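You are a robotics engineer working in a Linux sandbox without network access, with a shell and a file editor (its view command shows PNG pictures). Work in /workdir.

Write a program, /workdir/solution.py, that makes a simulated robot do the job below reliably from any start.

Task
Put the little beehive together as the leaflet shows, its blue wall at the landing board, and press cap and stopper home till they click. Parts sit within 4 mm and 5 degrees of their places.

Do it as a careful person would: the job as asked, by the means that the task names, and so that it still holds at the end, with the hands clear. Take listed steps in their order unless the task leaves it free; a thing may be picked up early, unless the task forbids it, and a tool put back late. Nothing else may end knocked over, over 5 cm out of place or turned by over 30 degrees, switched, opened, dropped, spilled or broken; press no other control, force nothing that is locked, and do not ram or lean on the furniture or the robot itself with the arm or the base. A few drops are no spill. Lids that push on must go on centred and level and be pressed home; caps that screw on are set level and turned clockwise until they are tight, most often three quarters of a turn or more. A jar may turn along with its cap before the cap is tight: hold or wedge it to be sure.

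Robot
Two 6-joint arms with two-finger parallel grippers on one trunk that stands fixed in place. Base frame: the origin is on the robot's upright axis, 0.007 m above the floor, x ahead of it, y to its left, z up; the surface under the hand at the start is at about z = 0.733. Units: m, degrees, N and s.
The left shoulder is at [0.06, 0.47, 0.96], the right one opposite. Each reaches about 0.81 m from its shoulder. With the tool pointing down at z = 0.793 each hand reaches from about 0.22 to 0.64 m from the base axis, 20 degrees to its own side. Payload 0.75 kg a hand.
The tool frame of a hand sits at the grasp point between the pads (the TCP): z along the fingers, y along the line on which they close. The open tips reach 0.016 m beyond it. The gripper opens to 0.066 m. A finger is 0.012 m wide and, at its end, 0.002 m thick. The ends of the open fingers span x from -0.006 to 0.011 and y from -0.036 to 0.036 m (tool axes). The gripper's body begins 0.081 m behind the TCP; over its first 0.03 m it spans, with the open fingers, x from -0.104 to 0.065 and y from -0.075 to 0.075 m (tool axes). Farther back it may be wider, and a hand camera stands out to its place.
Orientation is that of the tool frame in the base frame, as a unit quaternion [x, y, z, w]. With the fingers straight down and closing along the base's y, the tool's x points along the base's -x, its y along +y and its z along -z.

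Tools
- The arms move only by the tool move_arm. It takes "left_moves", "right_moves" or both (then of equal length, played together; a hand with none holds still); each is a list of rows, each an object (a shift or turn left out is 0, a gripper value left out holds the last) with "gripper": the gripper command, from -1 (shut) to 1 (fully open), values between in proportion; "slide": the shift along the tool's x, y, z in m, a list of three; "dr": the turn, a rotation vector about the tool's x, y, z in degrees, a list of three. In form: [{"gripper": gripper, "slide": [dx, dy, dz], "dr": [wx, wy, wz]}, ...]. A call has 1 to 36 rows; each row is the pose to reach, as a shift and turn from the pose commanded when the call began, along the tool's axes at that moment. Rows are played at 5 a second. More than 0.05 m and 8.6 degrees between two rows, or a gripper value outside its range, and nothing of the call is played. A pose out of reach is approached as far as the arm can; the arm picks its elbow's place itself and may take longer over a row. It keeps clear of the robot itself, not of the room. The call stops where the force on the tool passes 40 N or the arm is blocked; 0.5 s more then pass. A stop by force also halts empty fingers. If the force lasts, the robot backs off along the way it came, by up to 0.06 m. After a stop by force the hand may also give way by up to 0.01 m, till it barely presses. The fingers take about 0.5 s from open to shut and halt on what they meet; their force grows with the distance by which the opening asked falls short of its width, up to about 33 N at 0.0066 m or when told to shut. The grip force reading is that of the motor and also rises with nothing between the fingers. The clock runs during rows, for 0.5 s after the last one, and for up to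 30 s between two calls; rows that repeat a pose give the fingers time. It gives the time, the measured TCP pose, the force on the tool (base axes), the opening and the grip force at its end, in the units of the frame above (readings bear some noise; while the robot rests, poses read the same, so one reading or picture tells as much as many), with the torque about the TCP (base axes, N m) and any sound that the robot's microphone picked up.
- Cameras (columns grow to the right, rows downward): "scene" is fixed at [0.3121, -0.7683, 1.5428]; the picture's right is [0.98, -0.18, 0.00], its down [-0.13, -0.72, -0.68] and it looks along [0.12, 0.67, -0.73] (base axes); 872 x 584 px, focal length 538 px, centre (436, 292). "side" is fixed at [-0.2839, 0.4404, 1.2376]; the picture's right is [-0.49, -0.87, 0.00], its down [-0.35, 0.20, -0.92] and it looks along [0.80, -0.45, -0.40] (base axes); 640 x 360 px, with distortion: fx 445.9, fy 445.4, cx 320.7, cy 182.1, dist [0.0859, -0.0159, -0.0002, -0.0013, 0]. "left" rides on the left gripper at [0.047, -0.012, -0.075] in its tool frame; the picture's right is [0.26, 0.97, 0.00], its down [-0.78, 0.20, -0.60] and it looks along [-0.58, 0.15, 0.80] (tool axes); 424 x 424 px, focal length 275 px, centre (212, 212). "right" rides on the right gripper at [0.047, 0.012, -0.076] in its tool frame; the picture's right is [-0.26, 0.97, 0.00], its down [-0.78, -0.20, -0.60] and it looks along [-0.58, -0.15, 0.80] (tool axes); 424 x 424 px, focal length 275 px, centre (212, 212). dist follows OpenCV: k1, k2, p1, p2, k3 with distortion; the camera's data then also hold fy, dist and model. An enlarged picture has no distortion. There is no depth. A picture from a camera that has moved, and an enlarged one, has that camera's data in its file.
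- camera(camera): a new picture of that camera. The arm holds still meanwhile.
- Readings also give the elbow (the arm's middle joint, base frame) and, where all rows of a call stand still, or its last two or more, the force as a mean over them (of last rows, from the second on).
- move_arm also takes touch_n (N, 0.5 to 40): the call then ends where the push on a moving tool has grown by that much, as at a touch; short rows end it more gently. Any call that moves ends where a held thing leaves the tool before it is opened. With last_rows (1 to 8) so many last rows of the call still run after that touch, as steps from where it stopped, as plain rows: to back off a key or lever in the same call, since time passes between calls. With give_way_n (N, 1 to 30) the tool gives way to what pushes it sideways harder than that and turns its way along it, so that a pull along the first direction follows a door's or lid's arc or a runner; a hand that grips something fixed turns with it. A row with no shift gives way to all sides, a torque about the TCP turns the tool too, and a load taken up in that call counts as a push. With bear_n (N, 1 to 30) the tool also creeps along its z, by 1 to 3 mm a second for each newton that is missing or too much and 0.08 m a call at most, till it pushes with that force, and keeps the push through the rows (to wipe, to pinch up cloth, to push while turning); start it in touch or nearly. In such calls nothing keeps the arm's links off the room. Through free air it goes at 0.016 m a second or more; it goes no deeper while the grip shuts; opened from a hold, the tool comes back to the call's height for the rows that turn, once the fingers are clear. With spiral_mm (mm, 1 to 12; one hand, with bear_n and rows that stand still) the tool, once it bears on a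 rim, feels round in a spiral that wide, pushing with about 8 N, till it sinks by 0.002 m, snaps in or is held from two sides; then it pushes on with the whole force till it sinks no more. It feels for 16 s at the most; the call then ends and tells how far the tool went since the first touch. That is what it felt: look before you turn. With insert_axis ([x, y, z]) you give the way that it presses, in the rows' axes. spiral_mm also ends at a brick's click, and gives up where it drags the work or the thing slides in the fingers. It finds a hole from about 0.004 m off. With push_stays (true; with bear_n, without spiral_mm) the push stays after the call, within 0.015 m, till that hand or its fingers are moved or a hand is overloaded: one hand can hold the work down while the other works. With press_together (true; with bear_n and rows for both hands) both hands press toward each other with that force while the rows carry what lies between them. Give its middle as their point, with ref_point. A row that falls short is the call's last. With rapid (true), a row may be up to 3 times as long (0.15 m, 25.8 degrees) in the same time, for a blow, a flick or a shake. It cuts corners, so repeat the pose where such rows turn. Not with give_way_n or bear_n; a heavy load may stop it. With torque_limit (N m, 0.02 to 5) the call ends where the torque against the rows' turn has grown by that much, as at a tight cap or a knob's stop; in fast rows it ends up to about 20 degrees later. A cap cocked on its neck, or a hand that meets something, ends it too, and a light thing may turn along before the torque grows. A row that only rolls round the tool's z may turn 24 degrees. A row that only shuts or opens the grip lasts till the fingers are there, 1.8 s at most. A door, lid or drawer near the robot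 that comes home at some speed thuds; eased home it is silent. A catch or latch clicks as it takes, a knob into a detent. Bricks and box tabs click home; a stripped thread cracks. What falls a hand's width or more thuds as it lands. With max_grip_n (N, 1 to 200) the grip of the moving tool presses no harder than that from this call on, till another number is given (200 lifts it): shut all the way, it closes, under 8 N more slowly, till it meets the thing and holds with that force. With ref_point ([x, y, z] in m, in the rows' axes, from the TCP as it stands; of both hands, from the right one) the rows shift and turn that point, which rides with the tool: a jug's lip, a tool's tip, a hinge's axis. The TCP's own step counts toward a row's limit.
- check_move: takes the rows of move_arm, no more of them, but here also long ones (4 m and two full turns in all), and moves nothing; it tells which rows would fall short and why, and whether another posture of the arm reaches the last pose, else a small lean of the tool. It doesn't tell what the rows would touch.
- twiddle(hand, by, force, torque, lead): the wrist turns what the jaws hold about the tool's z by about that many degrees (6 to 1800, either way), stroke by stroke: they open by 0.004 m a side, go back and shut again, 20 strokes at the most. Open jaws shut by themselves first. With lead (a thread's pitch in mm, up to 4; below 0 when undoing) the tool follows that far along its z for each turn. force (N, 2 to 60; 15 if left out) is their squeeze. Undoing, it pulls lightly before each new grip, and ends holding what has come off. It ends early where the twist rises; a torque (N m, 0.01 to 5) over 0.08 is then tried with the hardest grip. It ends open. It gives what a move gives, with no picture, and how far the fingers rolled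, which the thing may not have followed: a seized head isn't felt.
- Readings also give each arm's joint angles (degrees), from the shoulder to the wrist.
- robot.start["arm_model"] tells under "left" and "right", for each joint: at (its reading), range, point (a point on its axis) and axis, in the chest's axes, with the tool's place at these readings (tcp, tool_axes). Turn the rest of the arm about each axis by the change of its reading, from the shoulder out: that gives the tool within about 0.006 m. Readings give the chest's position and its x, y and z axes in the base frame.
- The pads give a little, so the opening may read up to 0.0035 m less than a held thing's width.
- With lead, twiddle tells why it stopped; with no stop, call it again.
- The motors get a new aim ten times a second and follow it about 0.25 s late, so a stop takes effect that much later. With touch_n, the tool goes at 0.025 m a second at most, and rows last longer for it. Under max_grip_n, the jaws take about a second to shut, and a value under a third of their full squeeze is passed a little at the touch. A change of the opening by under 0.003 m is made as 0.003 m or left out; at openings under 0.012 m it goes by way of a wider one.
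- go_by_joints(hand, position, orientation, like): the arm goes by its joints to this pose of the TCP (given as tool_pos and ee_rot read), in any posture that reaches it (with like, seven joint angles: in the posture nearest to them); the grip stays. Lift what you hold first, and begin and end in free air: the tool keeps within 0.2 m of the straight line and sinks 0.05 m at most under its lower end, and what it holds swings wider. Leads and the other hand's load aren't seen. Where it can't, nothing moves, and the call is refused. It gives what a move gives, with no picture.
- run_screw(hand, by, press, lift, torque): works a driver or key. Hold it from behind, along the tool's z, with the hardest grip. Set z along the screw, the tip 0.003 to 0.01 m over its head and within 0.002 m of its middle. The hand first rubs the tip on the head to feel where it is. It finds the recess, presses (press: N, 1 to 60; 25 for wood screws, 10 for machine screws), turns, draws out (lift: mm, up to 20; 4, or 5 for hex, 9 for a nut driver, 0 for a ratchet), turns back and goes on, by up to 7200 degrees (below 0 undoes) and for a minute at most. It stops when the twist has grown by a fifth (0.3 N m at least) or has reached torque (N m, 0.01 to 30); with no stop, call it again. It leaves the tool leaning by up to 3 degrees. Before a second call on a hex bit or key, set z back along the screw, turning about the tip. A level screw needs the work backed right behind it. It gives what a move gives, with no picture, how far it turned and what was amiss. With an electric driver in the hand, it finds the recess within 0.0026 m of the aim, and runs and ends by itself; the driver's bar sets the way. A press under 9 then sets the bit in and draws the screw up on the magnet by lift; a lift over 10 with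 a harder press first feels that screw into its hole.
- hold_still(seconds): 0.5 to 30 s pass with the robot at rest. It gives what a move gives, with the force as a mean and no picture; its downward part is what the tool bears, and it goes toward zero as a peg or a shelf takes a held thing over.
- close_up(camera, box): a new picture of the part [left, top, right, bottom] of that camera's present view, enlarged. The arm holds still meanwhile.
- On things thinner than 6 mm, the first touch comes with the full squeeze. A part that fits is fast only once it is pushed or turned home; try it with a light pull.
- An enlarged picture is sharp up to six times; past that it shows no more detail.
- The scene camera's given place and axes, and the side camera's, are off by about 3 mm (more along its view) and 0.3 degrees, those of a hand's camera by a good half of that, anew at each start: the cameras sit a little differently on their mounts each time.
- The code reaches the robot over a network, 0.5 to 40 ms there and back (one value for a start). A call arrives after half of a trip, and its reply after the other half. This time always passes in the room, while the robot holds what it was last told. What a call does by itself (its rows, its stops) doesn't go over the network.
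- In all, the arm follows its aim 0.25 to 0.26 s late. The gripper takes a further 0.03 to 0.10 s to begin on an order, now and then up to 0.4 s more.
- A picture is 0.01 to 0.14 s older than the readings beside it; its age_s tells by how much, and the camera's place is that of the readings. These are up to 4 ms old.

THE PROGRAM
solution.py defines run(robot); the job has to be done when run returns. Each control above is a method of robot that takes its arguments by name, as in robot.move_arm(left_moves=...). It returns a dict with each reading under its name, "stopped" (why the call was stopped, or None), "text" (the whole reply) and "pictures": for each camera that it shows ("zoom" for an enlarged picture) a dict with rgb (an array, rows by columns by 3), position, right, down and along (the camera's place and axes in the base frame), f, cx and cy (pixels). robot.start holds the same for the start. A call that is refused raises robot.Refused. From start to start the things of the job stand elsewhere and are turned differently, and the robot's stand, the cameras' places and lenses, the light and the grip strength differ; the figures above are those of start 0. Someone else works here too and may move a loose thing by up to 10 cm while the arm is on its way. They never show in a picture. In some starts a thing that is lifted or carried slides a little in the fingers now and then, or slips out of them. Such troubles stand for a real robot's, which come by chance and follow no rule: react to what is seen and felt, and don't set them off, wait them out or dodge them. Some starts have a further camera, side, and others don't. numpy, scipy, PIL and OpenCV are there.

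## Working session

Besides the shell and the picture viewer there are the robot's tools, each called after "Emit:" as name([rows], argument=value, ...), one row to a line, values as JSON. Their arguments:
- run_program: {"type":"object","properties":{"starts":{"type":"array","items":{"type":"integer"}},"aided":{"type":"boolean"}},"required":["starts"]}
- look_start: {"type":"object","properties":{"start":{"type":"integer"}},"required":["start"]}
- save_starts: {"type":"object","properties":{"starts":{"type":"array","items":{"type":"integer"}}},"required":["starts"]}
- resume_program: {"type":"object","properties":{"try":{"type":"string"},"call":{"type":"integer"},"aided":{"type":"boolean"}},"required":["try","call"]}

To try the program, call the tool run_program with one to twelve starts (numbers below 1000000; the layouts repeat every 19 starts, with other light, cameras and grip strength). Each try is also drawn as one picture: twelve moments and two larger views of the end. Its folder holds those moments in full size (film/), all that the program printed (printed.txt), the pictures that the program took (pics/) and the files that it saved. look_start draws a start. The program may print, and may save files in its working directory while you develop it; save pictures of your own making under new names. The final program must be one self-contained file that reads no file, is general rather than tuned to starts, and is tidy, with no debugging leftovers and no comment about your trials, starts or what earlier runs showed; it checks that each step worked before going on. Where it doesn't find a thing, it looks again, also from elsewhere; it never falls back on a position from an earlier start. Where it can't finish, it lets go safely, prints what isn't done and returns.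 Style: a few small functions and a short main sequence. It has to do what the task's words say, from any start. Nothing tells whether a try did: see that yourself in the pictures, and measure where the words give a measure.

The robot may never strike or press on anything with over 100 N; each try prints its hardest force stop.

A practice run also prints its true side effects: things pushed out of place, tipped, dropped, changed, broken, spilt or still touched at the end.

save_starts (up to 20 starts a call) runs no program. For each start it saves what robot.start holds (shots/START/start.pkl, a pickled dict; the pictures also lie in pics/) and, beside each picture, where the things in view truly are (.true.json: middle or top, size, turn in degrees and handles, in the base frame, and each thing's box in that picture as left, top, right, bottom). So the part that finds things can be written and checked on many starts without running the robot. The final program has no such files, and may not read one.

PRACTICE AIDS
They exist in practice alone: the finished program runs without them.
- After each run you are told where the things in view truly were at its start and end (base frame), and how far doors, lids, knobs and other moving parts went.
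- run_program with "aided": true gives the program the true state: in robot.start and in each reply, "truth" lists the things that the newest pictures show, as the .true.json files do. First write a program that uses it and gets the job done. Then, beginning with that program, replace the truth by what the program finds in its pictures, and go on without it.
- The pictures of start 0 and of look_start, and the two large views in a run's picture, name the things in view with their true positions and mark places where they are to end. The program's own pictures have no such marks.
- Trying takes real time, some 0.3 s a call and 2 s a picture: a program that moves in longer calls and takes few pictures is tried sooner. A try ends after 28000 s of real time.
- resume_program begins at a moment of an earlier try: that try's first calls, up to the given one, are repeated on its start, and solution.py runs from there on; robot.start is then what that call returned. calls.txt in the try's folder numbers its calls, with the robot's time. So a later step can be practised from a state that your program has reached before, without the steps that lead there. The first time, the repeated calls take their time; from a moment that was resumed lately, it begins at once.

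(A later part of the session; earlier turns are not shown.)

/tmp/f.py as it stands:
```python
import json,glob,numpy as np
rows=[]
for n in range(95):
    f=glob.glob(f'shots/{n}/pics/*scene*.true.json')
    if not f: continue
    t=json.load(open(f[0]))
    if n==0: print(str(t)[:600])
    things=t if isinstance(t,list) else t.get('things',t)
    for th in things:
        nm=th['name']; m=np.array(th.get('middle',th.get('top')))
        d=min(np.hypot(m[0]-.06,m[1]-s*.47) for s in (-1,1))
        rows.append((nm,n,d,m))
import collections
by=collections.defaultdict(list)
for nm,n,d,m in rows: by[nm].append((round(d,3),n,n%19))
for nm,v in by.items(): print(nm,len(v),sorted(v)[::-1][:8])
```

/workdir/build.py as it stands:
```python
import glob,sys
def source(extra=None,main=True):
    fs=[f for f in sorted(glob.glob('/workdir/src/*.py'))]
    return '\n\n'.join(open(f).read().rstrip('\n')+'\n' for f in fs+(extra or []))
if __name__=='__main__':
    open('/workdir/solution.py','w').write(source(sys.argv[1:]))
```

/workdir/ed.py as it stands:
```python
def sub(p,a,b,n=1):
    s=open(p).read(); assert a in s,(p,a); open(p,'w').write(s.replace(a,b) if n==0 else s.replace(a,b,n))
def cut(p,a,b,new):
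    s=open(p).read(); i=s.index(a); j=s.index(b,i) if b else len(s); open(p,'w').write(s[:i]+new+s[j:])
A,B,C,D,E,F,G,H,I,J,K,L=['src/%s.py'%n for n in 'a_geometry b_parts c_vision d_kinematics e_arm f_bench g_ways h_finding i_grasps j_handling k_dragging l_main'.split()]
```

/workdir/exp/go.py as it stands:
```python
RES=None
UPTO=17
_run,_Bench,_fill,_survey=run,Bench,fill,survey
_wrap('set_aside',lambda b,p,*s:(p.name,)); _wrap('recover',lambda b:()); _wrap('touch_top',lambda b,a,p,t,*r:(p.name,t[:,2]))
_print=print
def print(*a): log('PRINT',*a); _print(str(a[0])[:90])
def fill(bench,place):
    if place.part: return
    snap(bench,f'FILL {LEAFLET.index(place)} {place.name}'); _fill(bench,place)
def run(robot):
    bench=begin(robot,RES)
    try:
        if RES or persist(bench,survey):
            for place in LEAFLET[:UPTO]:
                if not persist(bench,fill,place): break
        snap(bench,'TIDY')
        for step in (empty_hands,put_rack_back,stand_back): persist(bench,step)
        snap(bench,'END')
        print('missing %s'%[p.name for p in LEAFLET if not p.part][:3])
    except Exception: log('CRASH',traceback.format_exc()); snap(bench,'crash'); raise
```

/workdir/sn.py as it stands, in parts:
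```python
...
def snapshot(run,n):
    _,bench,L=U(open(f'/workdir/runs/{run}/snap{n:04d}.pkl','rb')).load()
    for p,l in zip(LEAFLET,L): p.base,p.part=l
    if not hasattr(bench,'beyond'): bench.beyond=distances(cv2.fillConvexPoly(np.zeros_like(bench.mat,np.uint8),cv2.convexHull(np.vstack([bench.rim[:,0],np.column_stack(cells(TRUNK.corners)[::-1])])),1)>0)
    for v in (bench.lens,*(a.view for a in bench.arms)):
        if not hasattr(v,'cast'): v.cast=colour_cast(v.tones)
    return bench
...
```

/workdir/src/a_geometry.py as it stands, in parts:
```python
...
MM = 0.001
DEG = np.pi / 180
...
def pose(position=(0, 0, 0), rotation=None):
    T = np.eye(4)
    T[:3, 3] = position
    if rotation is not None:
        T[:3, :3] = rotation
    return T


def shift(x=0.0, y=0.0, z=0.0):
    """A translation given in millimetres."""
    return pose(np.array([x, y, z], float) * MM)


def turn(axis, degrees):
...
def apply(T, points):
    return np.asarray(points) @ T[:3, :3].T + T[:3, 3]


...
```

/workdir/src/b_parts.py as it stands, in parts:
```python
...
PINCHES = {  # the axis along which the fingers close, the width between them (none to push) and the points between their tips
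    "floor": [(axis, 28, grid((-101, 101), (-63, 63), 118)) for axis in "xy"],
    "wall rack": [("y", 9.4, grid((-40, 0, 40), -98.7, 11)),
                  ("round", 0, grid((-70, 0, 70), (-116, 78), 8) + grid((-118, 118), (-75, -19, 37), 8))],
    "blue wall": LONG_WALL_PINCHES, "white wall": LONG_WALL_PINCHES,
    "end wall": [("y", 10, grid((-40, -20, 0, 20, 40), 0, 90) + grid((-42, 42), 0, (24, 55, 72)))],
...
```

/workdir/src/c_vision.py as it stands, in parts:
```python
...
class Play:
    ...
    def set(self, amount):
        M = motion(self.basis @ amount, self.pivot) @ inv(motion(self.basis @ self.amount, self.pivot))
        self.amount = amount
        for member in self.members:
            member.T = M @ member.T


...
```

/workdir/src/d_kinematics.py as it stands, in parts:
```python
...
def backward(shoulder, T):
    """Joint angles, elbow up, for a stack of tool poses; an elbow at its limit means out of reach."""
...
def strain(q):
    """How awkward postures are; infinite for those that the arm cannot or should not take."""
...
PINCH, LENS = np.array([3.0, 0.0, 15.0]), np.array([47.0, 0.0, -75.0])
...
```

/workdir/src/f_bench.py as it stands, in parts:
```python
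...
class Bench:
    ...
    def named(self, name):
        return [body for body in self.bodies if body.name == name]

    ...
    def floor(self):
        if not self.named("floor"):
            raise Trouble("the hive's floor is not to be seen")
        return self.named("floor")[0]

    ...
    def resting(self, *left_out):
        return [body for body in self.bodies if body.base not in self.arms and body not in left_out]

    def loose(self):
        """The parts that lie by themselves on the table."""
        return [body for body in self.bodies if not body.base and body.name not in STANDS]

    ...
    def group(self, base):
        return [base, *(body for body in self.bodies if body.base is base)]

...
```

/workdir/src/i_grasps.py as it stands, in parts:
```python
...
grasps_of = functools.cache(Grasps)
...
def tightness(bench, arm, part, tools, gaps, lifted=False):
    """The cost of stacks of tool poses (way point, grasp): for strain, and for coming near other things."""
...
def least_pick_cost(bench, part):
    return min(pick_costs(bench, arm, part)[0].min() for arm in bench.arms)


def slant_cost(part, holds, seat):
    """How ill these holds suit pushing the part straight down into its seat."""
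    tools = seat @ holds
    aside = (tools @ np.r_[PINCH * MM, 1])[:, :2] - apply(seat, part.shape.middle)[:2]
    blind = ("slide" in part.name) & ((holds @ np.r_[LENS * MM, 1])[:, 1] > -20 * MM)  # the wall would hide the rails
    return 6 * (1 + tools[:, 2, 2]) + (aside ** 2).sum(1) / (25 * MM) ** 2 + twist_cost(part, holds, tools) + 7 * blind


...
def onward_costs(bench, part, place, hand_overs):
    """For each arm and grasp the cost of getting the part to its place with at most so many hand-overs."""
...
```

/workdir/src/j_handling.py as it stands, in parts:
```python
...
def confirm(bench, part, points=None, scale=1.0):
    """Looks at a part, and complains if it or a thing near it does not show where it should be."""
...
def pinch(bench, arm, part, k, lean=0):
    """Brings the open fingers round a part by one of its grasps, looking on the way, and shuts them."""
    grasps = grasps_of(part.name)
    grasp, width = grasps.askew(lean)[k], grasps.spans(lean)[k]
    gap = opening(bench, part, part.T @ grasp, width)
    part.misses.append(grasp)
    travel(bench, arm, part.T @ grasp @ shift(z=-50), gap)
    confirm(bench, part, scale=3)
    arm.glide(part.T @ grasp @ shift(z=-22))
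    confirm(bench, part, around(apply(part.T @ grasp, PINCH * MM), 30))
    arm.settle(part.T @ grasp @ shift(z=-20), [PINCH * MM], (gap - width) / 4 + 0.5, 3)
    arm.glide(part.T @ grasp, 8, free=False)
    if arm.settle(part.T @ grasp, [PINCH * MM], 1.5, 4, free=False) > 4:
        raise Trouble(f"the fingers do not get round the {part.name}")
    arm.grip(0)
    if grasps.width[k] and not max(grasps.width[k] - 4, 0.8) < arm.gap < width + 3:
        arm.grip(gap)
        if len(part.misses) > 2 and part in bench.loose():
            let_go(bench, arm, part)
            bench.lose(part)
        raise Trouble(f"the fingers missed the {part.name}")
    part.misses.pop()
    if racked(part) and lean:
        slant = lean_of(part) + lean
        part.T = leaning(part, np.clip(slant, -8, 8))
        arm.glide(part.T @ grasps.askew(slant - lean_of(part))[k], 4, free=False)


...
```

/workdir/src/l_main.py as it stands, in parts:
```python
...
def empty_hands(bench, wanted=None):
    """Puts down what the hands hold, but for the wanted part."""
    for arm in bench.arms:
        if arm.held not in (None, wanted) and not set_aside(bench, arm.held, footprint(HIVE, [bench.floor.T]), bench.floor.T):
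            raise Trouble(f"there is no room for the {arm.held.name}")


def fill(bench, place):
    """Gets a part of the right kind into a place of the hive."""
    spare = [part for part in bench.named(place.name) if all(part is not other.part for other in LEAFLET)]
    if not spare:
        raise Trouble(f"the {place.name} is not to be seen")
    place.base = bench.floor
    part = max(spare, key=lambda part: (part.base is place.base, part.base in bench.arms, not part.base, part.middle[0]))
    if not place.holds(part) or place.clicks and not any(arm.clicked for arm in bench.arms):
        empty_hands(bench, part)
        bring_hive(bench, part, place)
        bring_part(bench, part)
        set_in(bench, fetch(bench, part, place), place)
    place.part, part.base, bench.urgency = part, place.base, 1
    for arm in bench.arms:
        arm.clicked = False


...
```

```bash
cd /workdir && sed -i "s/th.get('middle',th.get('top'))/th['centre']/; /if n==0/d" /tmp/f.py && python3 /tmp/f.py; cat src/e_arm.py src/g_ways.py
```

```text
hive floor 95 [(np.float64(0.708), 90, 14), (np.float64(0.708), 71, 14), (np.float64(0.708), 52, 14), (np.float64(0.708), 14, 14), (np.float64(0.691), 18, 18), (np.float64(0.688), 89, 13), (np.float64(0.688), 51, 13), (np.float64(0.688), 13, 13)]
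blue front wall 95 [(np.float64(0.801), 37, 18), (np.float64(0.788), 87, 11), (np.float64(0.788), 68, 11), (np.float64(0.788), 30, 11), (np.float64(0.788), 11, 11), (np.float64(0.768), 77, 1), (np.float64(0.75), 90, 14), (np.float64(0.75), 71, 14)]
white back wall 95 [(np.float64(0.851), 37, 18), (np.float64(0.838), 87, 11), (np.float64(0.838), 68, 11), (np.float64(0.838), 30, 11), (np.float64(0.838), 11, 11), (np.float64(0.818), 77, 1), (np.float64(0.794), 90, 14), (np.float64(0.794), 71, 14)]
end wall 190 [(np.float64(0.755), 37, 18), (np.float64(0.742), 87, 11), (np.float64(0.742), 68, 11), (np.float64(0.742), 30, 11), (np.float64(0.742), 11, 11), (np.float64(0.722), 77, 1), (np.float64(0.713), 37, 18), (np.float64(0.709), 90, 14)]
yellow entrance slide 95 [(np.float64(0.589), 73, 16), (np.float64(0.589), 35, 16), (np.float64(0.589), 16, 16), (np.float64(0.586), 89, 13), (np.float64(0.586), 51, 13), (np.float64(0.586), 13, 13), (np.float64(0.564), 20, 1), (np.float64(0.551), 70, 13)]
green vent slide 95 [(np.float64(0.631), 87, 11), (np.float64(0.631), 68, 11), (np.float64(0.631), 30, 11), (np.float64(0.631), 11, 11), (np.float64(0.577), 90, 14), (np.float64(0.577), 71, 14), (np.float64(0.577), 52, 14), (np.float64(0.577), 14, 14)]
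comb frame 380 [(np.float64(0.628), 87, 11), (np.float64(0.628), 68, 11), (np.float64(0.628), 30, 11), (np.float64(0.628), 11, 11), (np.float64(0.624), 37, 18), (np.float64(0.613), 87, 11), (np.float64(0.613), 68, 11), (np.float64(0.613), 30, 11)]
black feeder 95 [(np.float64(0.658), 85, 9), (np.float64(0.658), 66, 9), (np.float64(0.658), 28, 9), (np.float64(0.658), 9, 9), (np.float64(0.651), 47, 9), (np.float64(0.584), 87, 11), (np.float64(0.584), 68, 11), (np.float64(0.584), 30, 11)]
sugar slab 95 [(np.float64(0.598), 90, 14), (np.float64(0.598), 71, 14), (np.float64(0.598), 52, 14), (np.float64(0.598), 14, 14), (np.float64(0.59), 34, 15), (np.float64(0.59), 15, 15), (np.float64(0.586), 50, 12), (np.float64(0.586), 31, 12)]
crown board 95 [(np.float64(0.559), 20, 1), (np.float64(0.537), 39, 1), (np.float64(0.495), 58, 1), (np.float64(0.495), 1, 1), (np.float64(0.438), 90, 14), (np.float64(0.438), 71, 14), (np.float64(0.438), 52, 14), (np.float64(0.438), 18, 18)]
queen cage 95 [(np.float64(0.738), 42, 4), (np.float64(0.738), 23, 4), (np.float64(0.693), 80, 4), (np.float64(0.693), 61, 4), (np.float64(0.693), 4, 4), (np.float64(0.618), 73, 16), (np.float64(0.618), 35, 16), (np.float64(0.618), 16, 16)]
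hive roof 95 [(np.float64(0.774), 20, 1), (np.float64(0.716), 39, 1), (np.float64(0.71), 58, 1), (np.float64(0.71), 1, 1), (np.float64(0.707), 18, 18), (np.float64(0.658), 90, 14), (np.float64(0.658), 71, 14), (np.float64(0.658), 52, 14)]
# ---------------------------------------------------------------- one arm

class Friction:
    """A joint rests anywhere in a band about its command; this keeps track of the bands' middles and half widths."""

    HALF = np.array([0.1, 0.8, 0.3, 0.2, 0.2, 0.2]) * DEG
    DRIFT = np.array([[0.08, 0.2, 0.25, 0.15, 0.2, 0.1], [0.01, 0.07, 0.04, 0.02, 0.02, 0.02]]).T * DEG

    def __init__(self):
        self.bands = np.c_[np.zeros(6), self.HALF]
        self.covariance = np.eye(2) * np.c_[np.full(6, DEG), self.HALF / 2][:, None] ** 2

    def lag(self, sense, torque):
        """How far the joints trail their commands, when they turn forward (1), back (-1) or are to rest (0).

        The shoulder's band sinks and widens with the torque on it.
        """
        sag = 0.157 * (torque - 4) - 0.069 * (torque - 7) * sense[1]
        return self.bands[:, 0] - sense * self.bands[:, 1] + np.eye(6)[1] * sag * DEG

    def learn(self, sense, miss, went):
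        self.covariance += np.eye(2) * self.DRIFT[:, None] ** 2 * (0.02 + np.abs(went[:5]).max() / (30 * DEG))
        stuck = sense * went < 0.06 * DEG
        miss = np.clip(miss, -1.5 * DEG, 1.5 * DEG) - stuck * sense * self.HALF / 8
        for j in np.nonzero(sense)[0]:
            row = np.array([1, -sense[j]])
            gain = self.covariance[j] @ row / (row @ self.covariance[j] @ row + (0.08 * DEG) ** 2)
            self.bands[j] += gain * miss[j]
            self.covariance[j] -= np.outer(gain, row @ self.covariance[j]) * (not stuck[j])
        self.bands[:, 1] = np.clip(self.bands[:, 1], 0, 2.5 * self.HALF)


def last_command(poses, text):
    """Where the command has got to on its way through some poses, by what the robot tells of a row that fell short."""
    if not (short := re.search(r"\(row (\d+):.*?short by ([\d.]+) m and ([\d.]+) degrees", text)):
        return poses[-1]
    goal, before, missing = poses[int(short[1])], poses[int(short[1]) - 1], np.array([float(short[2]) / MM, float(short[3])])
    return min(line(goal, before, 0.5, 0.1), key=lambda T: np.abs(missing - apart(T, goal)).sum())


class Arm:
    """Moves one hand to true poses, allowing for joint friction and for the errors of the readings."""

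    LOCAL = np.r_[[0.6 * MM] * 3, [0.2 * DEG] * 3] ** 2
    PRIOR = np.r_[np.array([0.5, 0.8, 0.8, 1.5, 1.5, 1.2, 0.4, 0.4, 0.4, 0.4, 0.7, 0.3, 0.3, 0.3, 0.15, 0.15]) * DEG,
                  [8 * MM] * 3, [0.6 * MM] * 3] ** 2

    def __init__(self, robot, side):
        start = robot.start
        self.robot, self.side = robot, side
        self.origin = start["chest position"] + np.array(start["arm_model"][side]["point"][1]) @ start["chest axes"]
        self.errors, self.covariance = np.zeros(28), np.diag(np.r_[self.LOCAL, self.PRIOR])
        self.friction, self.short = Friction(), np.zeros(6)  # by how much the joints last fell short while in touch
        self.held, self.hold = None, None  # the part in the hand, and the tool's pose in that part's frame
        self.clicked = self.thudded = self.shut = False
        self.note(start)
        self.aim = self.read
        view = View(start["pictures"][side])
        fit([view], [Body("fingers", OPEN_FINGERS, self.read)], [Play([view], spread(2, 0.2))], limits=(18, 9, 4), spacing=3)
        self.view, self.mount = view, inv(self.read) @ view.T

    @property
    def shoulder(self):
        return self.origin + self.errors[22:25]

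    @property
    def load(self):
        return HEFT.get(self.held.name, 0) if self.held else 0

    @property
    def lens(self):
        self.view.T = self.T @ self.mount
        return self.view

    def note(self, reply):
        self.read = pose(reply[self.side + "_tool_pos"], Rotation.from_quat(reply[self.side + "_ee_rot"]).as_matrix())
        self.q = backward(self.origin, self.read)
        self.gap = reply[self.side + "_finger_gap"] / MM
        self.force = np.array(reply[self.side + "_wrist_force"])
        self.T, self.moved = nudged(self.read, self.effects(self.q) @ self.errors), True
        if self.held:
            self.held.T = self.T @ inv(self.hold)

    def effects(self, q):
        """How each kind of error moves the tool: a local one, joint zeros and gains, base and tool."""
        T, J = forward(self.shoulder, q)[0], jacobian(self.shoulder, q)
        lean = np.vstack([np.cross(np.eye(3), T[:3, 3] - self.shoulder).T, np.eye(3)])
        tool = np.kron(np.eye(2), T[:3, :3])
        return np.hstack([np.eye(6), J, J * (q - [0, 0.5, 1.2, 0, 1.2, 0]), lean[:, :2], tool[:, 3:5],
                          np.eye(6)[:, :3], tool[:, :3]])

    def play(self, riders):
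        """The play of the hand's pose, for the views and bodies that ride on it."""
        self.covariance[:6, :6] += np.diag(self.LOCAL) / 2
        A = self.effects(self.q)
        return Play(riders, np.linalg.cholesky(A @ self.covariance @ A.T), self.T[:3, 3])

    def learn(self, play):
        """Takes in where the pictures have put that play."""
        A, before = self.effects(self.q), play.basis @ play.basis.T
        gain = self.covariance @ A.T @ inv(before)
        self.errors += gain @ (offset(self.read, nudged(self.T, play.basis @ play.amount)) - A @ self.errors)
        self.covariance -= gain @ (before - play.doubt) @ gain.T
        self.T, self.moved = nudged(self.read, A @ self.errors), False

    def joints_for(self, T):
        """The joint readings at which the hand truly has this pose."""
        q = backward(self.shoulder, T)
        for _ in range(2):
            q = backward(self.origin, nudged(T, -self.effects(q) @ self.errors))
        return q

    def send(self, aims, gap=None):
        """Plays commanded poses and sets the finger gap near their end."""
        for done in range(0, len(aims), 36):
            chunk = np.array(aims[done:done + 36])
            rows = [{"slide": D[:3, 3].tolist(), "dr": (rotvec(D[:3, :3]) / DEG).tolist()} for D in inv(self.aim) @ chunk]
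            if gap is not None and done + 36 >= len(aims):
                rows[-3:][0]["gripper"] = float(np.clip(gap / 33 - 1, -1, 1))
                self.shut = gap == 0
            reply = self.robot.move_arm(**{self.side + "_moves": rows})
            self.note(reply)
            self.clicked |= "snap" in reply["text"] or "click" in reply["text"]
            self.thudded |= "thud" in reply["text"]
            self.aim = self.read if reply["stopped"] else last_command([self.aim, *chunk], reply["text"])
            if reply["stopped"] or np.greater(apart(self.aim, chunk[-1]), (8, 2)).any():
                raise Trouble(reply["stopped"] or f"the {self.side} hand falls short")

    def follow(self, postures, gap=None, free=True):
        """Goes through joint postures, each joint led by the lag that its friction causes."""
        before, mark, sense, aims, ordered = self.q, self.q, np.zeros(6), [self.aim], backward(self.origin, self.aim)
        for q in postures:
            moves = np.abs(q - mark) > 0.01 * DEG
            sense, mark = np.where(moves, np.sign(q - mark), sense), np.where(moves, q, mark)
            lag = self.friction.lag(sense, shoulder_torque(self.origin, q, self.load))
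            last, ordered = ordered, np.clip(q - lag, LIMITS[0] + DEG, LIMITS[1])
            rows = int(abs(np.log(ordered[2] / last[2])) / 0.08) + 1  # a stretched elbow that bends fast reads as a blow
            for T in forward(self.origin, np.linspace(last, ordered, rows + 1)[1:])[0]:
                aims += line(aims[-1], T, 48, 8.3)
        if apart(*aims[-2:])[0] < 2:  # the motors pass over so small a step unless the hand rolls as well
            aims.insert(-1, aims[-1] @ turn("z", -0.55 * (sense[5] or 1)))
        self.send(aims[1:], gap)
        keep = np.exp(-np.abs(self.q - before).max() / (40 * DEG))
        self.errors[:6] *= keep
        self.covariance[:6] *= keep
        self.covariance[:, :6] *= keep
        self.covariance[:6, :6] += np.diag(self.LOCAL) * (1 - keep ** 2)
        self.short = np.clip(postures[-1] - self.q, -DEG, DEG) * (not free)
        if free and np.linalg.norm(self.force) > 20 and apart(self.read, forward(self.origin, postures[-1])[0])[0] > 20:
            raise Trouble(f"the {self.side} hand has met something")
        if free:
            self.friction.learn(sense, self.q - ordered - lag, self.q - before)

    def glide(self, T, step=15, gap=None, free=True):
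        """Moves in a straight line, by so many millimetres a row."""
        self.follow([self.joints_for(P) for P in line(self.T, T, step, 5)], gap, free)

    def lever(self, q):
        """How the finger tips move with each joint."""
        J = jacobian(self.shoulder, q)
        return J[:3] + np.cross(J[3:].T, forward(self.shoulder, q)[0][:3, :3] @ PINCH * MM).T

    def haul(self, tools, force, lead=0):
        """Goes through tool poses with the joints led so far that the finger tips push with a force, and eases off.

        Gives by how much the joints still fell short.
        """
        postures = [self.joints_for(T) for a, b in zip([self.T, *tools], tools) for T in line(a, b, 6, 3)]
        postures += postures[-1:] * max(5 - len(postures), 1)
        self.follow([q + min((k + 1) / 4, 1) * (lead + force @ self.lever(q) / STIFFNESS) for k, q in enumerate(postures)], free=False)
        log('   hauled', force, 'read', self.force, 'gap', self.gap, 'short', offset(self.T, tools[-1]) * SC)
        short = postures[-1] - self.q
        self.ease()
        return short

    def ease(self):
        """Stops pressing on what the hand touches."""
        self.follow([self.q], free=False)

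    def settle(self, T, points, slack, tries=12, free=True):
        """Creeps up on a pose till these points of the tool frame lie within the slack (mm, base axes)."""
        slack, goal = np.broadcast_to(slack, 3) * MM, apply(T, points)
        for attempt in range(tries + 1):
            now = apply(self.T, points)
            miss = (goal - now) / slack
            if np.linalg.norm(miss, axis=1).max() < 1 + 0.08 * attempt or attempt == tries:
                break
            J = jacobian(self.shoulder, self.q)
            rows = np.vstack([(J[:3] + np.cross(J[3:].T, p - self.T[:3, 3]).T) / slack[:, None] for p in now])
            rows = np.vstack([rows / np.sqrt(len(now)), J[3:] / (0.6 * DEG)])
            want = np.r_[miss.ravel() / np.sqrt(len(now)), offset(self.T, T)[3:] / (0.6 * DEG)]
            self.follow([self.q + self.short + self.fewest_joints(rows, want)], free=free)
        return np.linalg.norm(miss, axis=1).max()

    def fewest_joints(self, rows, want):
        """The joint step that best meets rows @ step = want, given that each joint that moves scatters."""
        best, scatter = (np.inf, None), (rows ** 2).sum(0) * (0.05 * DEG) ** 2
        for used in map(np.array, list(itertools.product((False, True), repeat=6))[1:]):
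            A, step = rows[:, used], np.zeros(6)
            step[used] = np.linalg.solve(A.T @ A + np.eye(used.sum()) / (6 * DEG) ** 2, A.T @ want)
            cost = ((rows @ step - want) ** 2).sum() + scatter[used].sum()
            best = min(best, (cost, step), key=first)
        return best[1]

    def grip(self, gap):
        self.send([self.aim] * 2, gap)

    def bodies(self):
        """The arm as solids that hide things from the cameras."""
        _, elbow, wrist = forward(self.shoulder, self.q)
        waist = about("z", self.q[0])
        return [*(Body("finger", FINGERS[s], self.T @ shift(y=s * self.gap / 2)) for s in (-1, 1)),
                Body("palm", PALM, self.T),
                Body("forearm", LINK, pose(elbow, waist @ about("y", self.q[1] + self.q[2]))),
                Body("upper arm", LINK, pose(self.shoulder, waist @ about("y", self.q[1] + CRANK)))]

    def balls(self, postures=None, gap=None):
        """Balls that cover the arm and its load."""
        hand = hand_balls(self.gap if gap is None else gap)
        if self.held:
            hand = np.vstack([hand, placed(inv(self.hold), self.held.shape.balls)])
        return arm_balls(self.shoulder, backward(self.shoulder, self.T[None]) if postures is None else postures, hand)
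# ---------------------------------------------------------------- ways through free air

def joint_way(arm, start, end):
    """Postures from one to another, a row apart, easing in and out."""
    T = forward(arm.shoulder, np.linspace(start, end, 7))[0]
    rows = int(6 * max(max(mm / 28, degrees / 5.5) for mm, degrees in map(apart, T, T[1:]))) + 2
    share = np.cumsum(np.minimum(np.minimum(np.arange(rows), np.arange(rows)[::-1]) + 1, 3))
    return start + np.outer(share / share[-1], end - start)


def clearance(bench, arm, postures, gap=None, left_out=()):
    """The room that an arm and its load have at each posture."""
    balls = arm.balls(postures, gap)
    return np.minimum(room(balls, bench.obstacles(*left_out)), room_between(balls, bench.other(arm).balls()))


def detours(random):
    """Ways to leave a tool pose: up or back at first, then at random."""
    for up, back in ((0, 0), (50, 0), (0, 60), (120, 0), (80, 80), (-60, 0)):
        yield 0, lambda T: shift(z=up) @ T @ shift(z=-back)
    for _ in range(250):
        twist = spread(45, 14) @ random.normal(size=6) * random.uniform(0.2, 1.5)
        yield random.random(), lambda T: shift(z=25) @ nudged(T, twist) @ shift(z=-15)


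def free_way(arm, start, end, clear, random):
    """Postures that link two others by clear stretches, grown from both ends."""
    outs, ins = [[start]], [[end]]
    for share, leave in detours(random):
        for ways, opposite in ((outs, ins), (ins, outs)):
            way = ways[int(share * len(ways))]
            q = backward(arm.shoulder, leave(forward(arm.shoulder, way[-1])[0]))
            if not np.allclose(q, way[-1]):
                if not (np.isfinite(strain(q)) and clear(way[-1], q)):
                    continue
                ways.append(way := [*way, q])
            for rest in sorted(opposite, key=lambda other: np.abs(other[-1] - q).sum())[:4]:
                if clear(q, rest[-1]):
                    whole = way + rest[::-1] if ways is outs else rest + way[::-1]
                    for k in range(len(whole) - 2, 0, -1):
                        if clear(whole[k - 1], whole[k + 1]):
                            del whole[k]
                    return whole[1:]
    raise Trouble(f"the {arm.side} arm has no free way")


def wend(bench, arm, T, gap=None):
    """Takes a hand to a pose by a way that keeps clear of everything."""
    start, end = backward(arm.shoulder, np.array([arm.T, T]))
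    at_ends = np.r_[clearance(bench, arm, start[None]), clearance(bench, arm, end[None])]
    overhang = bench.overhang(arm.balls(np.array([start, end]))).max() + 25 * MM
    load = lambda *postures: burden(arm.shoulder, postures, arm.load).max()

    def clear(a, b):
        postures = np.linspace(a, b, 2 * len(joint_way(arm, a, b)))
        if bench.overhang(arm.balls(postures)).max() > overhang or load(*postures) > load(start, end) + 1:
            return False
        gone = np.linalg.norm(forward(arm.shoulder, postures)[0][:, None, :3, 3] - [arm.T[:3, 3], T[:3, 3]], axis=2)
        return (clearance(bench, arm, postures) > np.minimum((at_ends - 3 * MM + 0.06 * gone).min(1), 22 * MM)).all()

    stations = [arm.q, *(arm.joints_for(forward(arm.shoulder, q)[0]) for q in free_way(arm, start, end, clear, bench.random))]
    arm.follow(np.vstack([joint_way(arm, a, b) for a, b in zip(stations, stations[1:])]), gap)


def park(bench, arm, *coming):
    """Folds an arm out of the other's way and of its coming postures; the camera faces the table, and a load stays over it."""
    other, outward = bench.other(arm), np.sign(arm.shoulder[1])
    posture = np.array([-22, 12, 72, 0, 85, 0] if arm.held else [-66 * outward, -13, 103, 0, 72, 0])
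    postures = (posture + outward * np.outer((0, 18, 36, 55), np.eye(6)[0])) * DEG
    spare = room_between(arm.balls(postures), other.balls(np.array([other.q, *coming])).reshape(-1, 4))
    posture = postures[np.argmax(np.minimum(spare, 40 * MM))]
    if np.abs(arm.q - posture).max() > 10 * DEG:
        wend(bench, arm, forward(arm.shoulder, posture)[0])


def travel(bench, arm, T, gap=None):
    """Takes a hand to a pose; the other arm, if idle, makes room for it to work there."""
    other, coming = bench.other(arm), backward(arm.shoulder, np.array([T, T @ shift(z=50), shift(z=50) @ T, shift(z=100) @ T]))
    if not other.held and room_between(arm.balls(coming), other.balls()).min() < 30 * MM:
        park(bench, other, *coming)
    wend(bench, arm, T, gap)
```

```bash
cd /workdir && cat > /tmp/e.py <<'E'
from sn import *
import copy
b=snapshot('044_start156',1417)
c=b.named('cage')[0]
bb=copy.copy(b); bb.bodies=b.resting(*b.group(b.floor))
arm=b.arms[1]
p=apply(c.T,np.array([0,0,57])*MM)
az=np.degrees(np.arctan2(*(p-arm.shoulder)[1::-1]))
print(az,p)
for tilt in range(30,95,5):
    out=[]
    for dy in (0,10,20,30,40):
        T=pose(p)@turn('z',az+dy)@turn('y',180-tilt)@shift(*-PINCH)
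        way=np.array([T,T@shift(z=-20),T@shift(z=-50),shift(z=24)@T])
        q=backward(arm.shoulder,way)
        out.append('%s %s %5.1f'%(np.int32(q[0,1:5]/DEG),''.join('+' if np.isfinite(s) else '-' for s in strain(q)),tightness(bb,arm,c,way[:,None],np.array([34.]),True)[0]))
    print(tilt,' | '.join('%-30s'%o for o in out))
E
export OMP_NUM_THREADS=1 OPENBLAS_NUM_THREADS=1; PYTHONPATH=$PYTHONPATH:/workdir python3 /tmp/e.py
```

```text
27.46862607422599 [ 0.7 -0.1  0.8]
30 [76 11  0 62] ----   inf       | [76 11  6 62] ----   inf       | [76 11 12 64] ----   inf       | [76 11 17 67] ----   inf       | [76 11 22 71] ----   inf      
35 [77 11  0 56] --+-   inf       | [77 11  8 57] --+-   inf       | [77 11 15 59] ----   inf       | [77 11 21 63] ----   inf       | [77 11 26 67] ----   inf      
40 [78 11  0 50] -++-   inf       | [78 11 10 51] -++-   inf       | [78 11 19 54] --+-   inf       | [78 11 26 58] ----   inf       | [78 11 31 64] ----   inf      
45 [67 35  0 31] -+++   inf       | [68 33 15 34] -+++   inf       | [74 21 25 44] -++-   inf       | [79 11 31 54] --+-   inf       | [79 11 37 61] ----   inf      
50 [64 45  0 20] ++-+   inf       | [65 43 24 24] ++++   1.7       | [68 35 36 33] -+++   inf       | [80 11 37 50] --+-   inf       | [80 11 43 58] ----   inf      
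55 [62 51  0 10] ----   inf       | [63 49 40 16] +--+   inf       | [66 43 51 27] ++++   1.9       | [73 29 50 41] -++-   inf       | [82 11 49 56] ----   inf      
60 [61 56  0  1] ----   inf       | [62 54 73 11] ----   inf       | [65 48 70 24] ++++   1.7       | [71 36 63 37] -++-   inf       | [83 11 56 54] ----   inf      
65 [  62   59 -179    6] ----   inf | [ 62  57 112  13] -++-   inf   | [65 51 90 24] ++++   1.7       | [71 40 76 36] -++-   inf       | [85 11 63 52] ----   inf      
70 [  62   61 -180   14] ----   inf | [ 63  59 134  18] +--+   inf   | [ 66  54 106  26] ++++   1.8   | [71 42 88 37] -++-   inf       | [86 11 71 51] ----   inf      
75 [  64   62 -180   22] ----   inf | [ 65  61 146  24] ----   inf   | [ 67  55 119  30] -+++   inf   | [73 43 99 39] --+-   inf       | [88 11 78 51] ----   inf      
80 [  66   63 -180   29] ----   inf | [ 66  61 152  30] ----   inf   | [ 69  55 128  35] -+++   inf   | [ 75  43 107  42] --+-   inf   | [90 11 86 52] ----   inf      
85 [ 68  62 180  35] ----   inf   | [ 69  60 156  36] ----   inf   | [ 72  54 134  40] ----   inf   | [ 77  41 114  45] ----   inf   | [92 11 93 53] ----   inf      
90 [  71   60 -180   41] ----   inf | [ 72  58 159  42] ----   inf   | [ 74  51 138  45] ----   inf   | [ 80  38 119  49] ----   inf   | [ 93  11 100  54] ----   inf  
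```

```bash
cd /workdir && cat src/f_bench.py; sed -n 1,188p src/a_geometry.py | grep -n "def \|class " 
```

```text
# ---------------------------------------------------------------- what stands where

TRUNK = Body("trunk", Shape([box((-220, 183), 625, (768, 835), "robot")]), np.eye(4))
TABLE = Shape([box((0, 1200), 1200, (-150, 0), "mat")])

CELL = 4 * MM
GROUND = np.moveaxis(np.mgrid[0:300, -250:250, 0:1][..., 0], 0, -1) * CELL


def cells(points):
    """The rows and columns of points on the map of the table."""
    index = np.rint((points[..., :2] - GROUND[0, 0, :2]) / CELL).astype(np.int32)
    return tuple(np.moveaxis(np.clip(index, 0, np.array(GROUND.shape[:2], np.int32) - 1), -1, 0))


def footprint(shape, poses):
    """A map of what the shape covers at any of these poses."""
    covered = np.zeros(GROUND.shape[:2], np.uint8)
    for T in poses:
        cv2.fillConvexPoly(covered, cv2.convexHull(np.column_stack(cells(apply(T, shape.corners))[::-1])), 1)
    return covered > 0


def distances(covered):
    """A map of the distance to the covered cells in millimetres, negative within them."""
    away = lambda area: cv2.distanceTransform(np.uint8(~area), cv2.DIST_L2, 5).clip(0, 999) * CELL / MM
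    return away(covered) - away(~covered)


def outline(shape, T):
    """Points of a shape's frame, as balls of no size, round what it covers of the table in this attitude."""
    points = apply(T, shape.corners)
    corners = points[cv2.convexHull(np.float32(points[:, :2]), returnPoints=False)[:, 0]]
    sides = [np.linspace(a, b, int(np.linalg.norm(b - a) / (15 * MM)) + 2)[1:] for a, b in zip(corners, np.roll(corners, 1, 0))]
    return np.float32(np.pad(apply(inv(T), np.vstack(sides)), ((0, 0), (0, 1))))


def pooled(supports):
    shares, counts = np.transpose(list(supports))
    return shares @ counts / max(counts.sum(), 1), counts.sum()


def astray(support):
    """Whether pictures that should show a body fail to."""
    share, count = support
    return count > 30 and share < np.interp(count, (30, 200), (0.09, 0.19))


def racked(body):
    """Whether this is a wall in its rack, where it may lean either way."""
    return isinstance(body.base, Body) and body.base.name == "wall rack"


def leaning(wall, degrees):
    """The pose of a wall that leans so far in its pocket of the rack."""
    seat = min((wall.base.T @ T for _, T in STOCK["wall rack"]), key=lambda T: apart(T, wall.T)[0])
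    return seat @ shift(z=7) @ turn("x", degrees) @ shift(z=-7)


def lean_of(wall):
    return rotvec((inv(leaning(wall, 0)) @ wall.T)[:3, :3])[0] / DEG


class Bench:
    """The robot, its cameras and all that is known of the things on the table."""

    def __init__(self, robot):
        self.robot, self.side = robot, "scene"
        self.arms = [Arm(robot, "left"), Arm(robot, "right")]
        self.lens = View(robot.start["pictures"]["scene"])
        self.table, self.level_doubt = Body("table", TABLE, shift(z=740)), 7
        self.bodies, self.lost, self.random = [], [], np.random.default_rng(0)
        self.urgency = 1  # how much it is worth to draw things nearer
        self.mat, self.rim = np.zeros(GROUND.shape[:2], bool), np.zeros((1, 2), np.int32)
        self.beyond = distances(~self.mat)

    def named(self, name):
        return [body for body in self.bodies if body.name == name]

    @property
    def floor(self):
        if not self.named("floor"):
            raise Trouble("the hive's floor is not to be seen")
        return self.named("floor")[0]

    def other(self, arm):
        return self.arms[arm is self.arms[0]]

    def resting(self, *left_out):
        return [body for body in self.bodies if body.base not in self.arms and body not in left_out]

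    def loose(self):
        """The parts that lie by themselves on the table."""
        return [body for body in self.bodies if not body.base and body.name not in STANDS]

    def obstacles(self, *left_out):
        return [TRUNK, self.table, *self.resting(*left_out)]

    def group(self, base):
        return [base, *(body for body in self.bodies if body.base is base)]

    def lose(self, body):
        """Forgets where a body is, with all that it bears."""
        body.base = None
        self.lost.append(self.group(body))
        self.bodies = [other for other in self.bodies if other not in self.lost[-1]]

    def shoot(self, owner, points=None):
        """A new picture by an arm's camera or by the fixed one, enlarged to the points if any are given."""
        lens = owner.lens
        if points is None:
            return View(self.robot.camera(camera=owner.side)["pictures"][owner.side], lens, self.limbs())
        pixels = np.clip(lens.project(points)[0], 0, lens.size)
        half = lens.size / 2 * np.clip(((np.ptp(pixels, axis=0) + 30) / lens.size).max(), 0.17, 0.95)
        middle = np.clip((pixels.min(0) + pixels.max(0)) / 2, half, lens.size - half)
        frame = [int(round(v)) for v in (*(middle - half), *(middle + half))]
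        return View(self.robot.close_up(camera=owner.side, box=frame)["pictures"]["zoom"], lens, self.limbs())

    def leeway(self, body, scale=1.0):
        """The play of a body on what bears it."""
        if body.base in self.arms:
            hand = body.base.T
            return Play([body], spread((2, 0.7, 2), (3, 3, 1), hand) * scale, apply(hand, PINCH * MM))
        if body.base:
            lean = 0.7 if body.base.name == "floor" else 2
            return Play([body], spread(0.7, (lean, lean, 0.7)) * scale, body.T[:3, 3])
        if body.T[2, 2] < 0.99:
            return Play([body], spread((2, 2, 1), 2) * scale, body.middle)
        return Play(self.group(body), spread((1.2, 1.2, 0.4 / np.sqrt(scale)), (0, 0, 0.06 / body.shape.radius)) * scale)

    def limbs(self):
        return [TRUNK, *(limb for arm in self.arms for limb in arm.bodies())]

    def glance(self, owner):
        """A wide view, its camera set right by the known things in it."""
        view = self.shoot(owner)
        if owner is not self:
            play = owner.play([view, *self.group(owner)[1:]])
            fit([view], self.resting(), [play], self.group(owner)[1:], (70, 36, 14, 6))
            owner.learn(play)
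        return view

    def chart(self, view):
        """Notes where a view shows the bare mat."""
        pixels, depth = view.project(GROUND + self.table.T[:3, 3])
        bare = (view.paints(pixels)[..., 0] > 0.3) & view.shows(pixels) & (depth > 0.1)
        self.mat |= cv2.medianBlur(np.uint8(bare), 7) > 0
        patches = cv2.findContours(np.uint8(self.mat), cv2.RETR_EXTERNAL, cv2.CHAIN_APPROX_SIMPLE)[0]
        self.rim = cv2.convexHull(max(patches, key=cv2.contourArea, default=self.rim))
        corners = np.vstack([self.rim[:, 0], np.column_stack(cells(TRUNK.corners)[::-1])])
        self.beyond = distances(cv2.fillConvexPoly(np.zeros_like(self.mat, np.uint8), cv2.convexHull(corners), 1) > 0)

    def overhang(self, balls):
        """How far each set of balls sticks out beyond the table and the trunk, where the room's walls may be."""
        return (self.beyond[cells(balls)] * MM + balls[..., 3]).max(-1, initial=0)

    def mat_room(self):
        """A map of the distance to where the table ends, or to where something stands that is no part of the job."""
        reach = cv2.getStructuringElement(cv2.MORPH_ELLIPSE, (35, 35))
        return distances(cv2.morphologyEx(np.uint8(self.mat), cv2.MORPH_CLOSE, reach) == 0)

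    def on_table(self, point):
        in_trunk = (np.abs(point) < TRUNK.shape.high - 35 * MM)[:2].all()
        return cv2.pointPolygonTest(self.rim, np.float32(cells(point)[::-1]), True) * CELL > -35 * MM and not in_trunk

    def cameras_on(self, points):
        """The cameras that have a free sight of some of these points."""
        points = np.vstack([points, (points + points.mean(0)) / 2, points.mean(0)])
        for owner in (*self.arms, self):
            pixels, depth = owner.lens.project(points)
            if (owner.lens.shows(pixels) & (depth < trace(owner.lens, pixels, self.limbs())[0])).mean() > 0.15:
                yield owner

    def refit(self, views, shown, guesses, scale, seats=()):
        """Fits some bodies as one, from each guessed pose of the first and snugly in each seat; gives the best fit's merit and play."""
        part, hidden, found = shown[0], [body for body in self.bodies if body not in shown], []
        for T, leeway, favour in [*((T, scale, 1) for T in guesses), *((T, 0.7, 1.08) for T in seats)]:
            move(self.group(part), T)
            play = self.leeway(part, leeway)
            share, count = pooled(fit(views, shown, [play], hidden, (int(40 * leeway), int(min(20 * leeway + 10, 30)), 12)).values())
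            found.append((favour * share * count / (count + 20), part.T, play))
        merit, T, play = max(found, key=first)
        move(self.group(part), T)
        return merit, play

    def refit_lean(self, views, wall, *guesses):
        self.refit(views, [wall], [*guesses, *(leaning(wall, degrees) for degrees in (-8, 0, 8))], 1)

    def refit_rack(self, views, group, guesses, scale, _):
        """Fits the wall rack by its base first, and again as a whole; in between, each wall finds its own lean."""
        before, found = [body.T for body in group], []
        for shown in (group[:1], group):
            self.refit(views, shown, guesses, 2.3 * scale)
            for wall in group[1:]:
                self.refit_lean(views, wall)
                wall.T = leaning(wall, lean_of(wall))
            found.append((*self.refit(views, group, [group[0].T], 2.3 * scale), [body.T for body in group]))
            arrange(group, before)
        merit, play, poses = max(found, key=first)
        arrange(group, poses)
        return merit, play

    def look(self, part, points=None, scale=1.0, guesses=(), seats=()):
        """Sets hands and bodies right by new pictures, enlarged on the part or the points; gives their support."""
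        points = part.corners if points is None else points
        hidden = lambda shown: [body for body in self.bodies if body not in shown]
        views, plays, still = [], {}, self.resting()
        for owner in self.cameras_on(points):
            new = [self.shoot(owner, points)]
            if owner is self:
                plays[owner] = Play(new, spread(2, 0.15), points.mean(0))
            else:
                new = [self.shoot(owner)] + new if owner.moved else new
                plays[owner] = owner.play(new + self.group(owner)[1:])
            fit(new[:1], still, [plays[owner]], hidden(still), (16, 6))
            views += new
        if not views:
            return {body: (0.0, 0) for body in self.bodies}
        grounds = [self.leeway(body) for body in still if not body.base and body is not part]
        firm = [body for body in still if not racked(body)]
        fit(views, firm, grounds, hidden(firm), (8,), 9)
        refit = self.refit_rack if part.name == "wall rack" and scale > 2 else self.refit
        own = refit(views, self.group(part), guesses or [part.T], scale, seats)[1]
        support = fit(views, self.bodies, [own, *plays.values(), *grounds], limits=(8,))
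        for wall in filter(racked, still):
            if support[wall][0] < 0.28 and support[wall][1] > 60:
                self.refit_lean(views, wall, *[wall.T] * (wall is part))
        support = fit(views, self.bodies, [own, *plays.values(), *grounds], limits=(5,))
        for arm in self.arms:
            if arm in plays:
                arm.learn(plays[arm])
            if arm.held:
                arm.hold = inv(arm.held.T) @ arm.T
        return {body: pooled(map(support.get, self.group(body))) for body in support}
23:class Trouble(Exception):
29:def pose(position=(0, 0, 0), rotation=None):
37:def shift(x=0.0, y=0.0, z=0.0):
42:def turn(axis, degrees):
51:def apply(T, points):
55:def rotvec(R):
59:def motion(twist, pivot):
65:def offset(A, B):
70:def nudged(T, twist):
74:def apart(A, B):
80:def line(A, B, mm, degrees):
86:def unit(v):
90:def heading(T):
94:def grid(x, y, z):
98:def around(points, reach):
106:class Solid:
109:    def __init__(self, corners, paint):
114:    def edge_points(self, step=1.5 * MM):
127:def box(x, y, z, paint, bevel=0.0):
135:def plate(x, y, height, paint, bevel):
140:def disc(radius, z, paint, x=0.0, bevel=0.0, taper=0.0):
147:class Shape:
150:    def __init__(self, solids):
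165:class Body:
168:    def __init__(self, name, shape, T, base=None):
173:    def middle(self):
177:    def corners(self):
181:def arrange(bodies, poses):
186:def move(group, T):
```

```bash
cd /workdir && cat > /tmp/ed1.py <<'E'
from ed import *
sub(I,'''def slant_cost(part, holds, seat):''','''def face_arms(bench, part):
    """Takes a round part that is hard to get at as turned the way that suits its grasps best."""
    if PINCHES[part.name][0][0] == "round" and not part.base and least_pick_cost(bench, part) > 3:
        found = []
        for part.T in [part.T @ turn("z", degrees) for degrees in range(-15, 15, 5)]:
            found.append((least_pick_cost(bench, part), part.T))
        part.T = min(found, key=first)[1]


def slant_cost(part, holds, seat):''')
sub(J,'''        confirm(bench, part, scale=3)
        onward = onward_costs(bench, part, place, 3)''','''        confirm(bench, part, scale=3)
        face_arms(bench, part)
        onward = onward_costs(bench, part, place, 3)''')
sub(L,'''        empty_hands(bench, part)
        bring_hive''','''        empty_hands(bench, part)
        for body in bench.loose():
            face_arms(bench, body)
        bring_hive''')
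E
PYTHONPATH=$PYTHONPATH:/workdir python3 /tmp/ed1.py && python3 build.py exp/devkit.py exp/go.py && cat > /tmp/e.py <<'E'
from sn import *
import copy,time
for run,n in (('044_start156',88),('044_start156',341),('044_start156',1417),('044_start156',1557),('044_start156',1737),('044_start156',1900)):
    b=snapshot(run,n)
    c=b.named('cage')[0]
    T0=c.T
    print(n,c.middle*1e3,c.T[:3,2],b.floor.T[:3,3]*1e3)
    for label,bb in (('with',b),('without',copy.copy(b))):
        if label=='without': bb.bodies=b.resting(*b.group(b.floor))
        out=[]
        t=time.time()
        for d in range(-15,15,3):
            c.T=T0@turn('z',d); out.append(least_pick_cost(bb,c))
        print('   ',label,np.array(out),time.time()-t)
E
export OMP_NUM_THREADS=1 OPENBLAS_NUM_THREADS=1; PYTHONPATH=$PYTHONPATH:/workdir python3 /tmp/e.py
```

```text
88 [ 718.9 -126.9  772.7] [0. 0. 1.] [576.8 -62.8 738.5]
    with [inf inf inf inf inf inf inf inf inf inf] 0.08024907112121582
    without [inf inf inf inf inf inf inf inf inf inf] 0.04706692695617676
341 [ 718.5 -126.7  772.9] [0. 0. 1.] [ 521.8 -186.8  738.2]
    with [inf inf inf inf inf inf inf inf inf inf] 0.04699563980102539
    without [inf inf inf inf inf inf inf inf inf inf] 0.04492616653442383
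1417 [ 718.5 -127.   773. ] [0. 0. 1.] [ 521.7 -186.9  738.4]
    with [inf inf inf inf inf inf inf inf inf inf] 0.04621076583862305
    without [inf inf inf inf inf inf inf inf inf inf] 0.04432821273803711
1557 [ 684.  -131.6  751.5] [-1.  -0.1  0.1] [ 505.1 -247.9  738.6]
    with [inf inf inf inf inf inf inf inf inf inf] 0.3123500347137451
    without [0.4 0.6 0.6 0.6 0.6 0.7 1.  1.4 1.9 2.1] 0.1715834140777588
1737 [686.6 -96.1 748.5] [-1.   0.3  0.1] [ 457.7 -360.1  738.6]
    with [ 8.1 11.4 11.4  inf  inf  inf  inf  inf  inf  inf] 0.15974116325378418
    without [ 8.1 11.4 11.4  inf  inf  inf  inf  inf  inf  inf] 0.1304152011871338
1900 [687.2 -96.2 748.4] [-1.   0.2  0.1] [ 457.  -361.3  738.7]
    with [ 8.1 11.4 11.5  inf  inf  inf  inf  inf  inf  inf] 0.16636085510253906
    without [ 8.1 11.4 11.5  inf  inf  inf  inf  inf  inf  inf] 0.13520145416259766
```

```bash
cd /workdir && sed -n 104,188p src/a_geometry.py; cat > /tmp/e.py <<'E'
from sn import *
import copy,time,collections
for name in ('cage','cap','stopper'):
    g=grasps_of(name)
    print(name,len(g.T),collections.Counter((round(a[2,3]*1e3),round(np.degrees(np.arctan2(a[1,0],a[0,0])))) for a in g.at))
b=snapshot('044_start156',1417)
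c=b.named('cage')[0]
g=grasps_of('cage')
print(sorted(set((round(a[2,3]*1e3),round(np.degrees(np.arccos(-T[2,2])))) for a,T in zip(g.at,g.T))))
E
export OMP_NUM_THREADS=1 OPENBLAS_NUM_THREADS=1; PYTHONPATH=$PYTHONPATH:/workdir python3 /tmp/e.py
```

```text
# ---------------------------------------------------------------- solids

class Solid:
    """A convex solid of one colour, from corners in millimetres."""

    def __init__(self, corners, paint):
        hull = ConvexHull(np.unique(np.round(np.array(corners, float), 9), axis=0) * MM)
        self.corners, self.paint = hull.points[hull.vertices], paint
        self.planes = hull.equations[np.unique(hull.equations.round(5) + 0.0, axis=0, return_index=True)[1]]

    def edge_points(self, step=1.5 * MM):
        """Rows of point, tangent, the two face normals and the length of edge it stands for."""
        on = np.abs(self.corners @ self.planes[:, :3].T + self.planes[:, 3]) < 1e-6
        rows = []
        for i, j in zip(*np.nonzero(np.triu(on.astype(int) @ on.T, 1) == 2)):
            a, b = self.corners[i], self.corners[j]
            length = np.linalg.norm(b - a)
            n = max(1, int(length / step))
            rest = np.r_[unit(b - a), self.planes[on[i] & on[j], :3].ravel(), length / n]
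            rows.append(np.c_[a + np.outer((np.arange(n) + 0.5) / n, b - a), np.tile(rest, (n, 1))])
        return np.vstack(rows)


def box(x, y, z, paint, bevel=0.0):
    """A box; a single number is a half width, and the bevel takes off its top edges."""
    x, y, z = [(-v, v) if np.isscalar(v) else sorted(v) for v in (x, y, z)]
    b = np.broadcast_to(bevel, 4)
    top = itertools.product((x[0] + b[0], x[1] - b[1]), (y[0] + b[2], y[1] - b[3]), z[1:])
    return Solid([*itertools.product(x, y, (z[0], z[1] - b.max())), *top], paint)


def plate(x, y, height, paint, bevel):
    """An upright plate with bevels round its top and its foot."""
    return Solid(grid((-x, x), (-y, y), (bevel, height - bevel)) + grid((bevel - x, x - bevel), (bevel - y, y - bevel), (0, height)), paint)


def disc(radius, z, paint, x=0.0, bevel=0.0, taper=0.0):
    """A cylinder; the bevel takes off its upper edge and the taper its lower one."""
    rings = [(radius - taper, z[0]), (radius, z[0] + taper), (radius, z[1] - bevel), (radius - bevel, z[1])]
    return Solid([(x + r * np.cos(a), r * np.sin(a), h) for r, h in rings
                  for a in np.arange(24) * 15 * DEG], paint)


class Shape:
    """A rigid set of solids."""

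    def __init__(self, solids):
        self.solids = solids
        self.corners = np.vstack([s.corners for s in solids])
        self.low, self.high = self.corners.min(0), self.corners.max(0)
        self.middle, self.radius = (self.low + self.high) / 2, np.linalg.norm(self.high - self.low) / 2
        self.edges = np.vstack([s.edge_points() for s in solids])
        self.rank = np.arange(len(self.edges)) * 0.618034 % 1
        self.blocks = [((s.corners.max(0) + s.corners.min(0)) / 2, np.ptp(s.corners, axis=0) / 2) for s in solids]
        self.centre = np.average([middle for middle, _ in self.blocks], 0, [half.prod() for _, half in self.blocks])
        points = np.vstack([self.corners, self.edges[:, :3]])
        points = points[np.argsort(-np.linalg.norm((points - self.middle) / (self.high - self.low), axis=1))]
        points = points[np.unique(np.floor((points - self.middle) / (14 * MM)), axis=0, return_index=True)[1]]
        self.balls = np.c_[points, np.zeros(len(points))]


class Body:
    """A shape at a pose in the base frame; its base is the body or the arm that bears it."""

    def __init__(self, name, shape, T, base=None):
        self.name, self.shape, self.T, self.base = name, shape, T, base
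        self.home, self.misses = None, []  # where it was before it was first handled, and the grasps that have failed on it

    @property
    def middle(self):
        return apply(self.T, self.shape.middle)

    @property
    def corners(self):
        return apply(self.T, self.shape.corners)


def arrange(bodies, poses):
    for body, T in zip(bodies, poses):
        body.T = T


def move(group, T):
    """Gives the first body this pose, and takes the others along."""
    arrange(group, T @ inv(group[0].T) @ [body.T for body in group])
cage 164 Counter({(57, 0): 48, (57, 90): 48, (25, 0): 34, (25, 90): 34})
cap 96 Counter({(7, 0): 48, (7, 90): 48})
stopper 96 Counter({(11, 0): 48, (11, 90): 48})
[(25, 60), (25, 75), (25, 90), (25, 105), (25, 120), (25, 135), (25, 150), (25, 165), (25, 180), (57, 0), (57, 15), (57, 30), (57, 45), (57, 60), (57, 75), (57, 90), (57, 105), (57, 120), (57, 135), (57, 150), (57, 165), (57, 180)]
```

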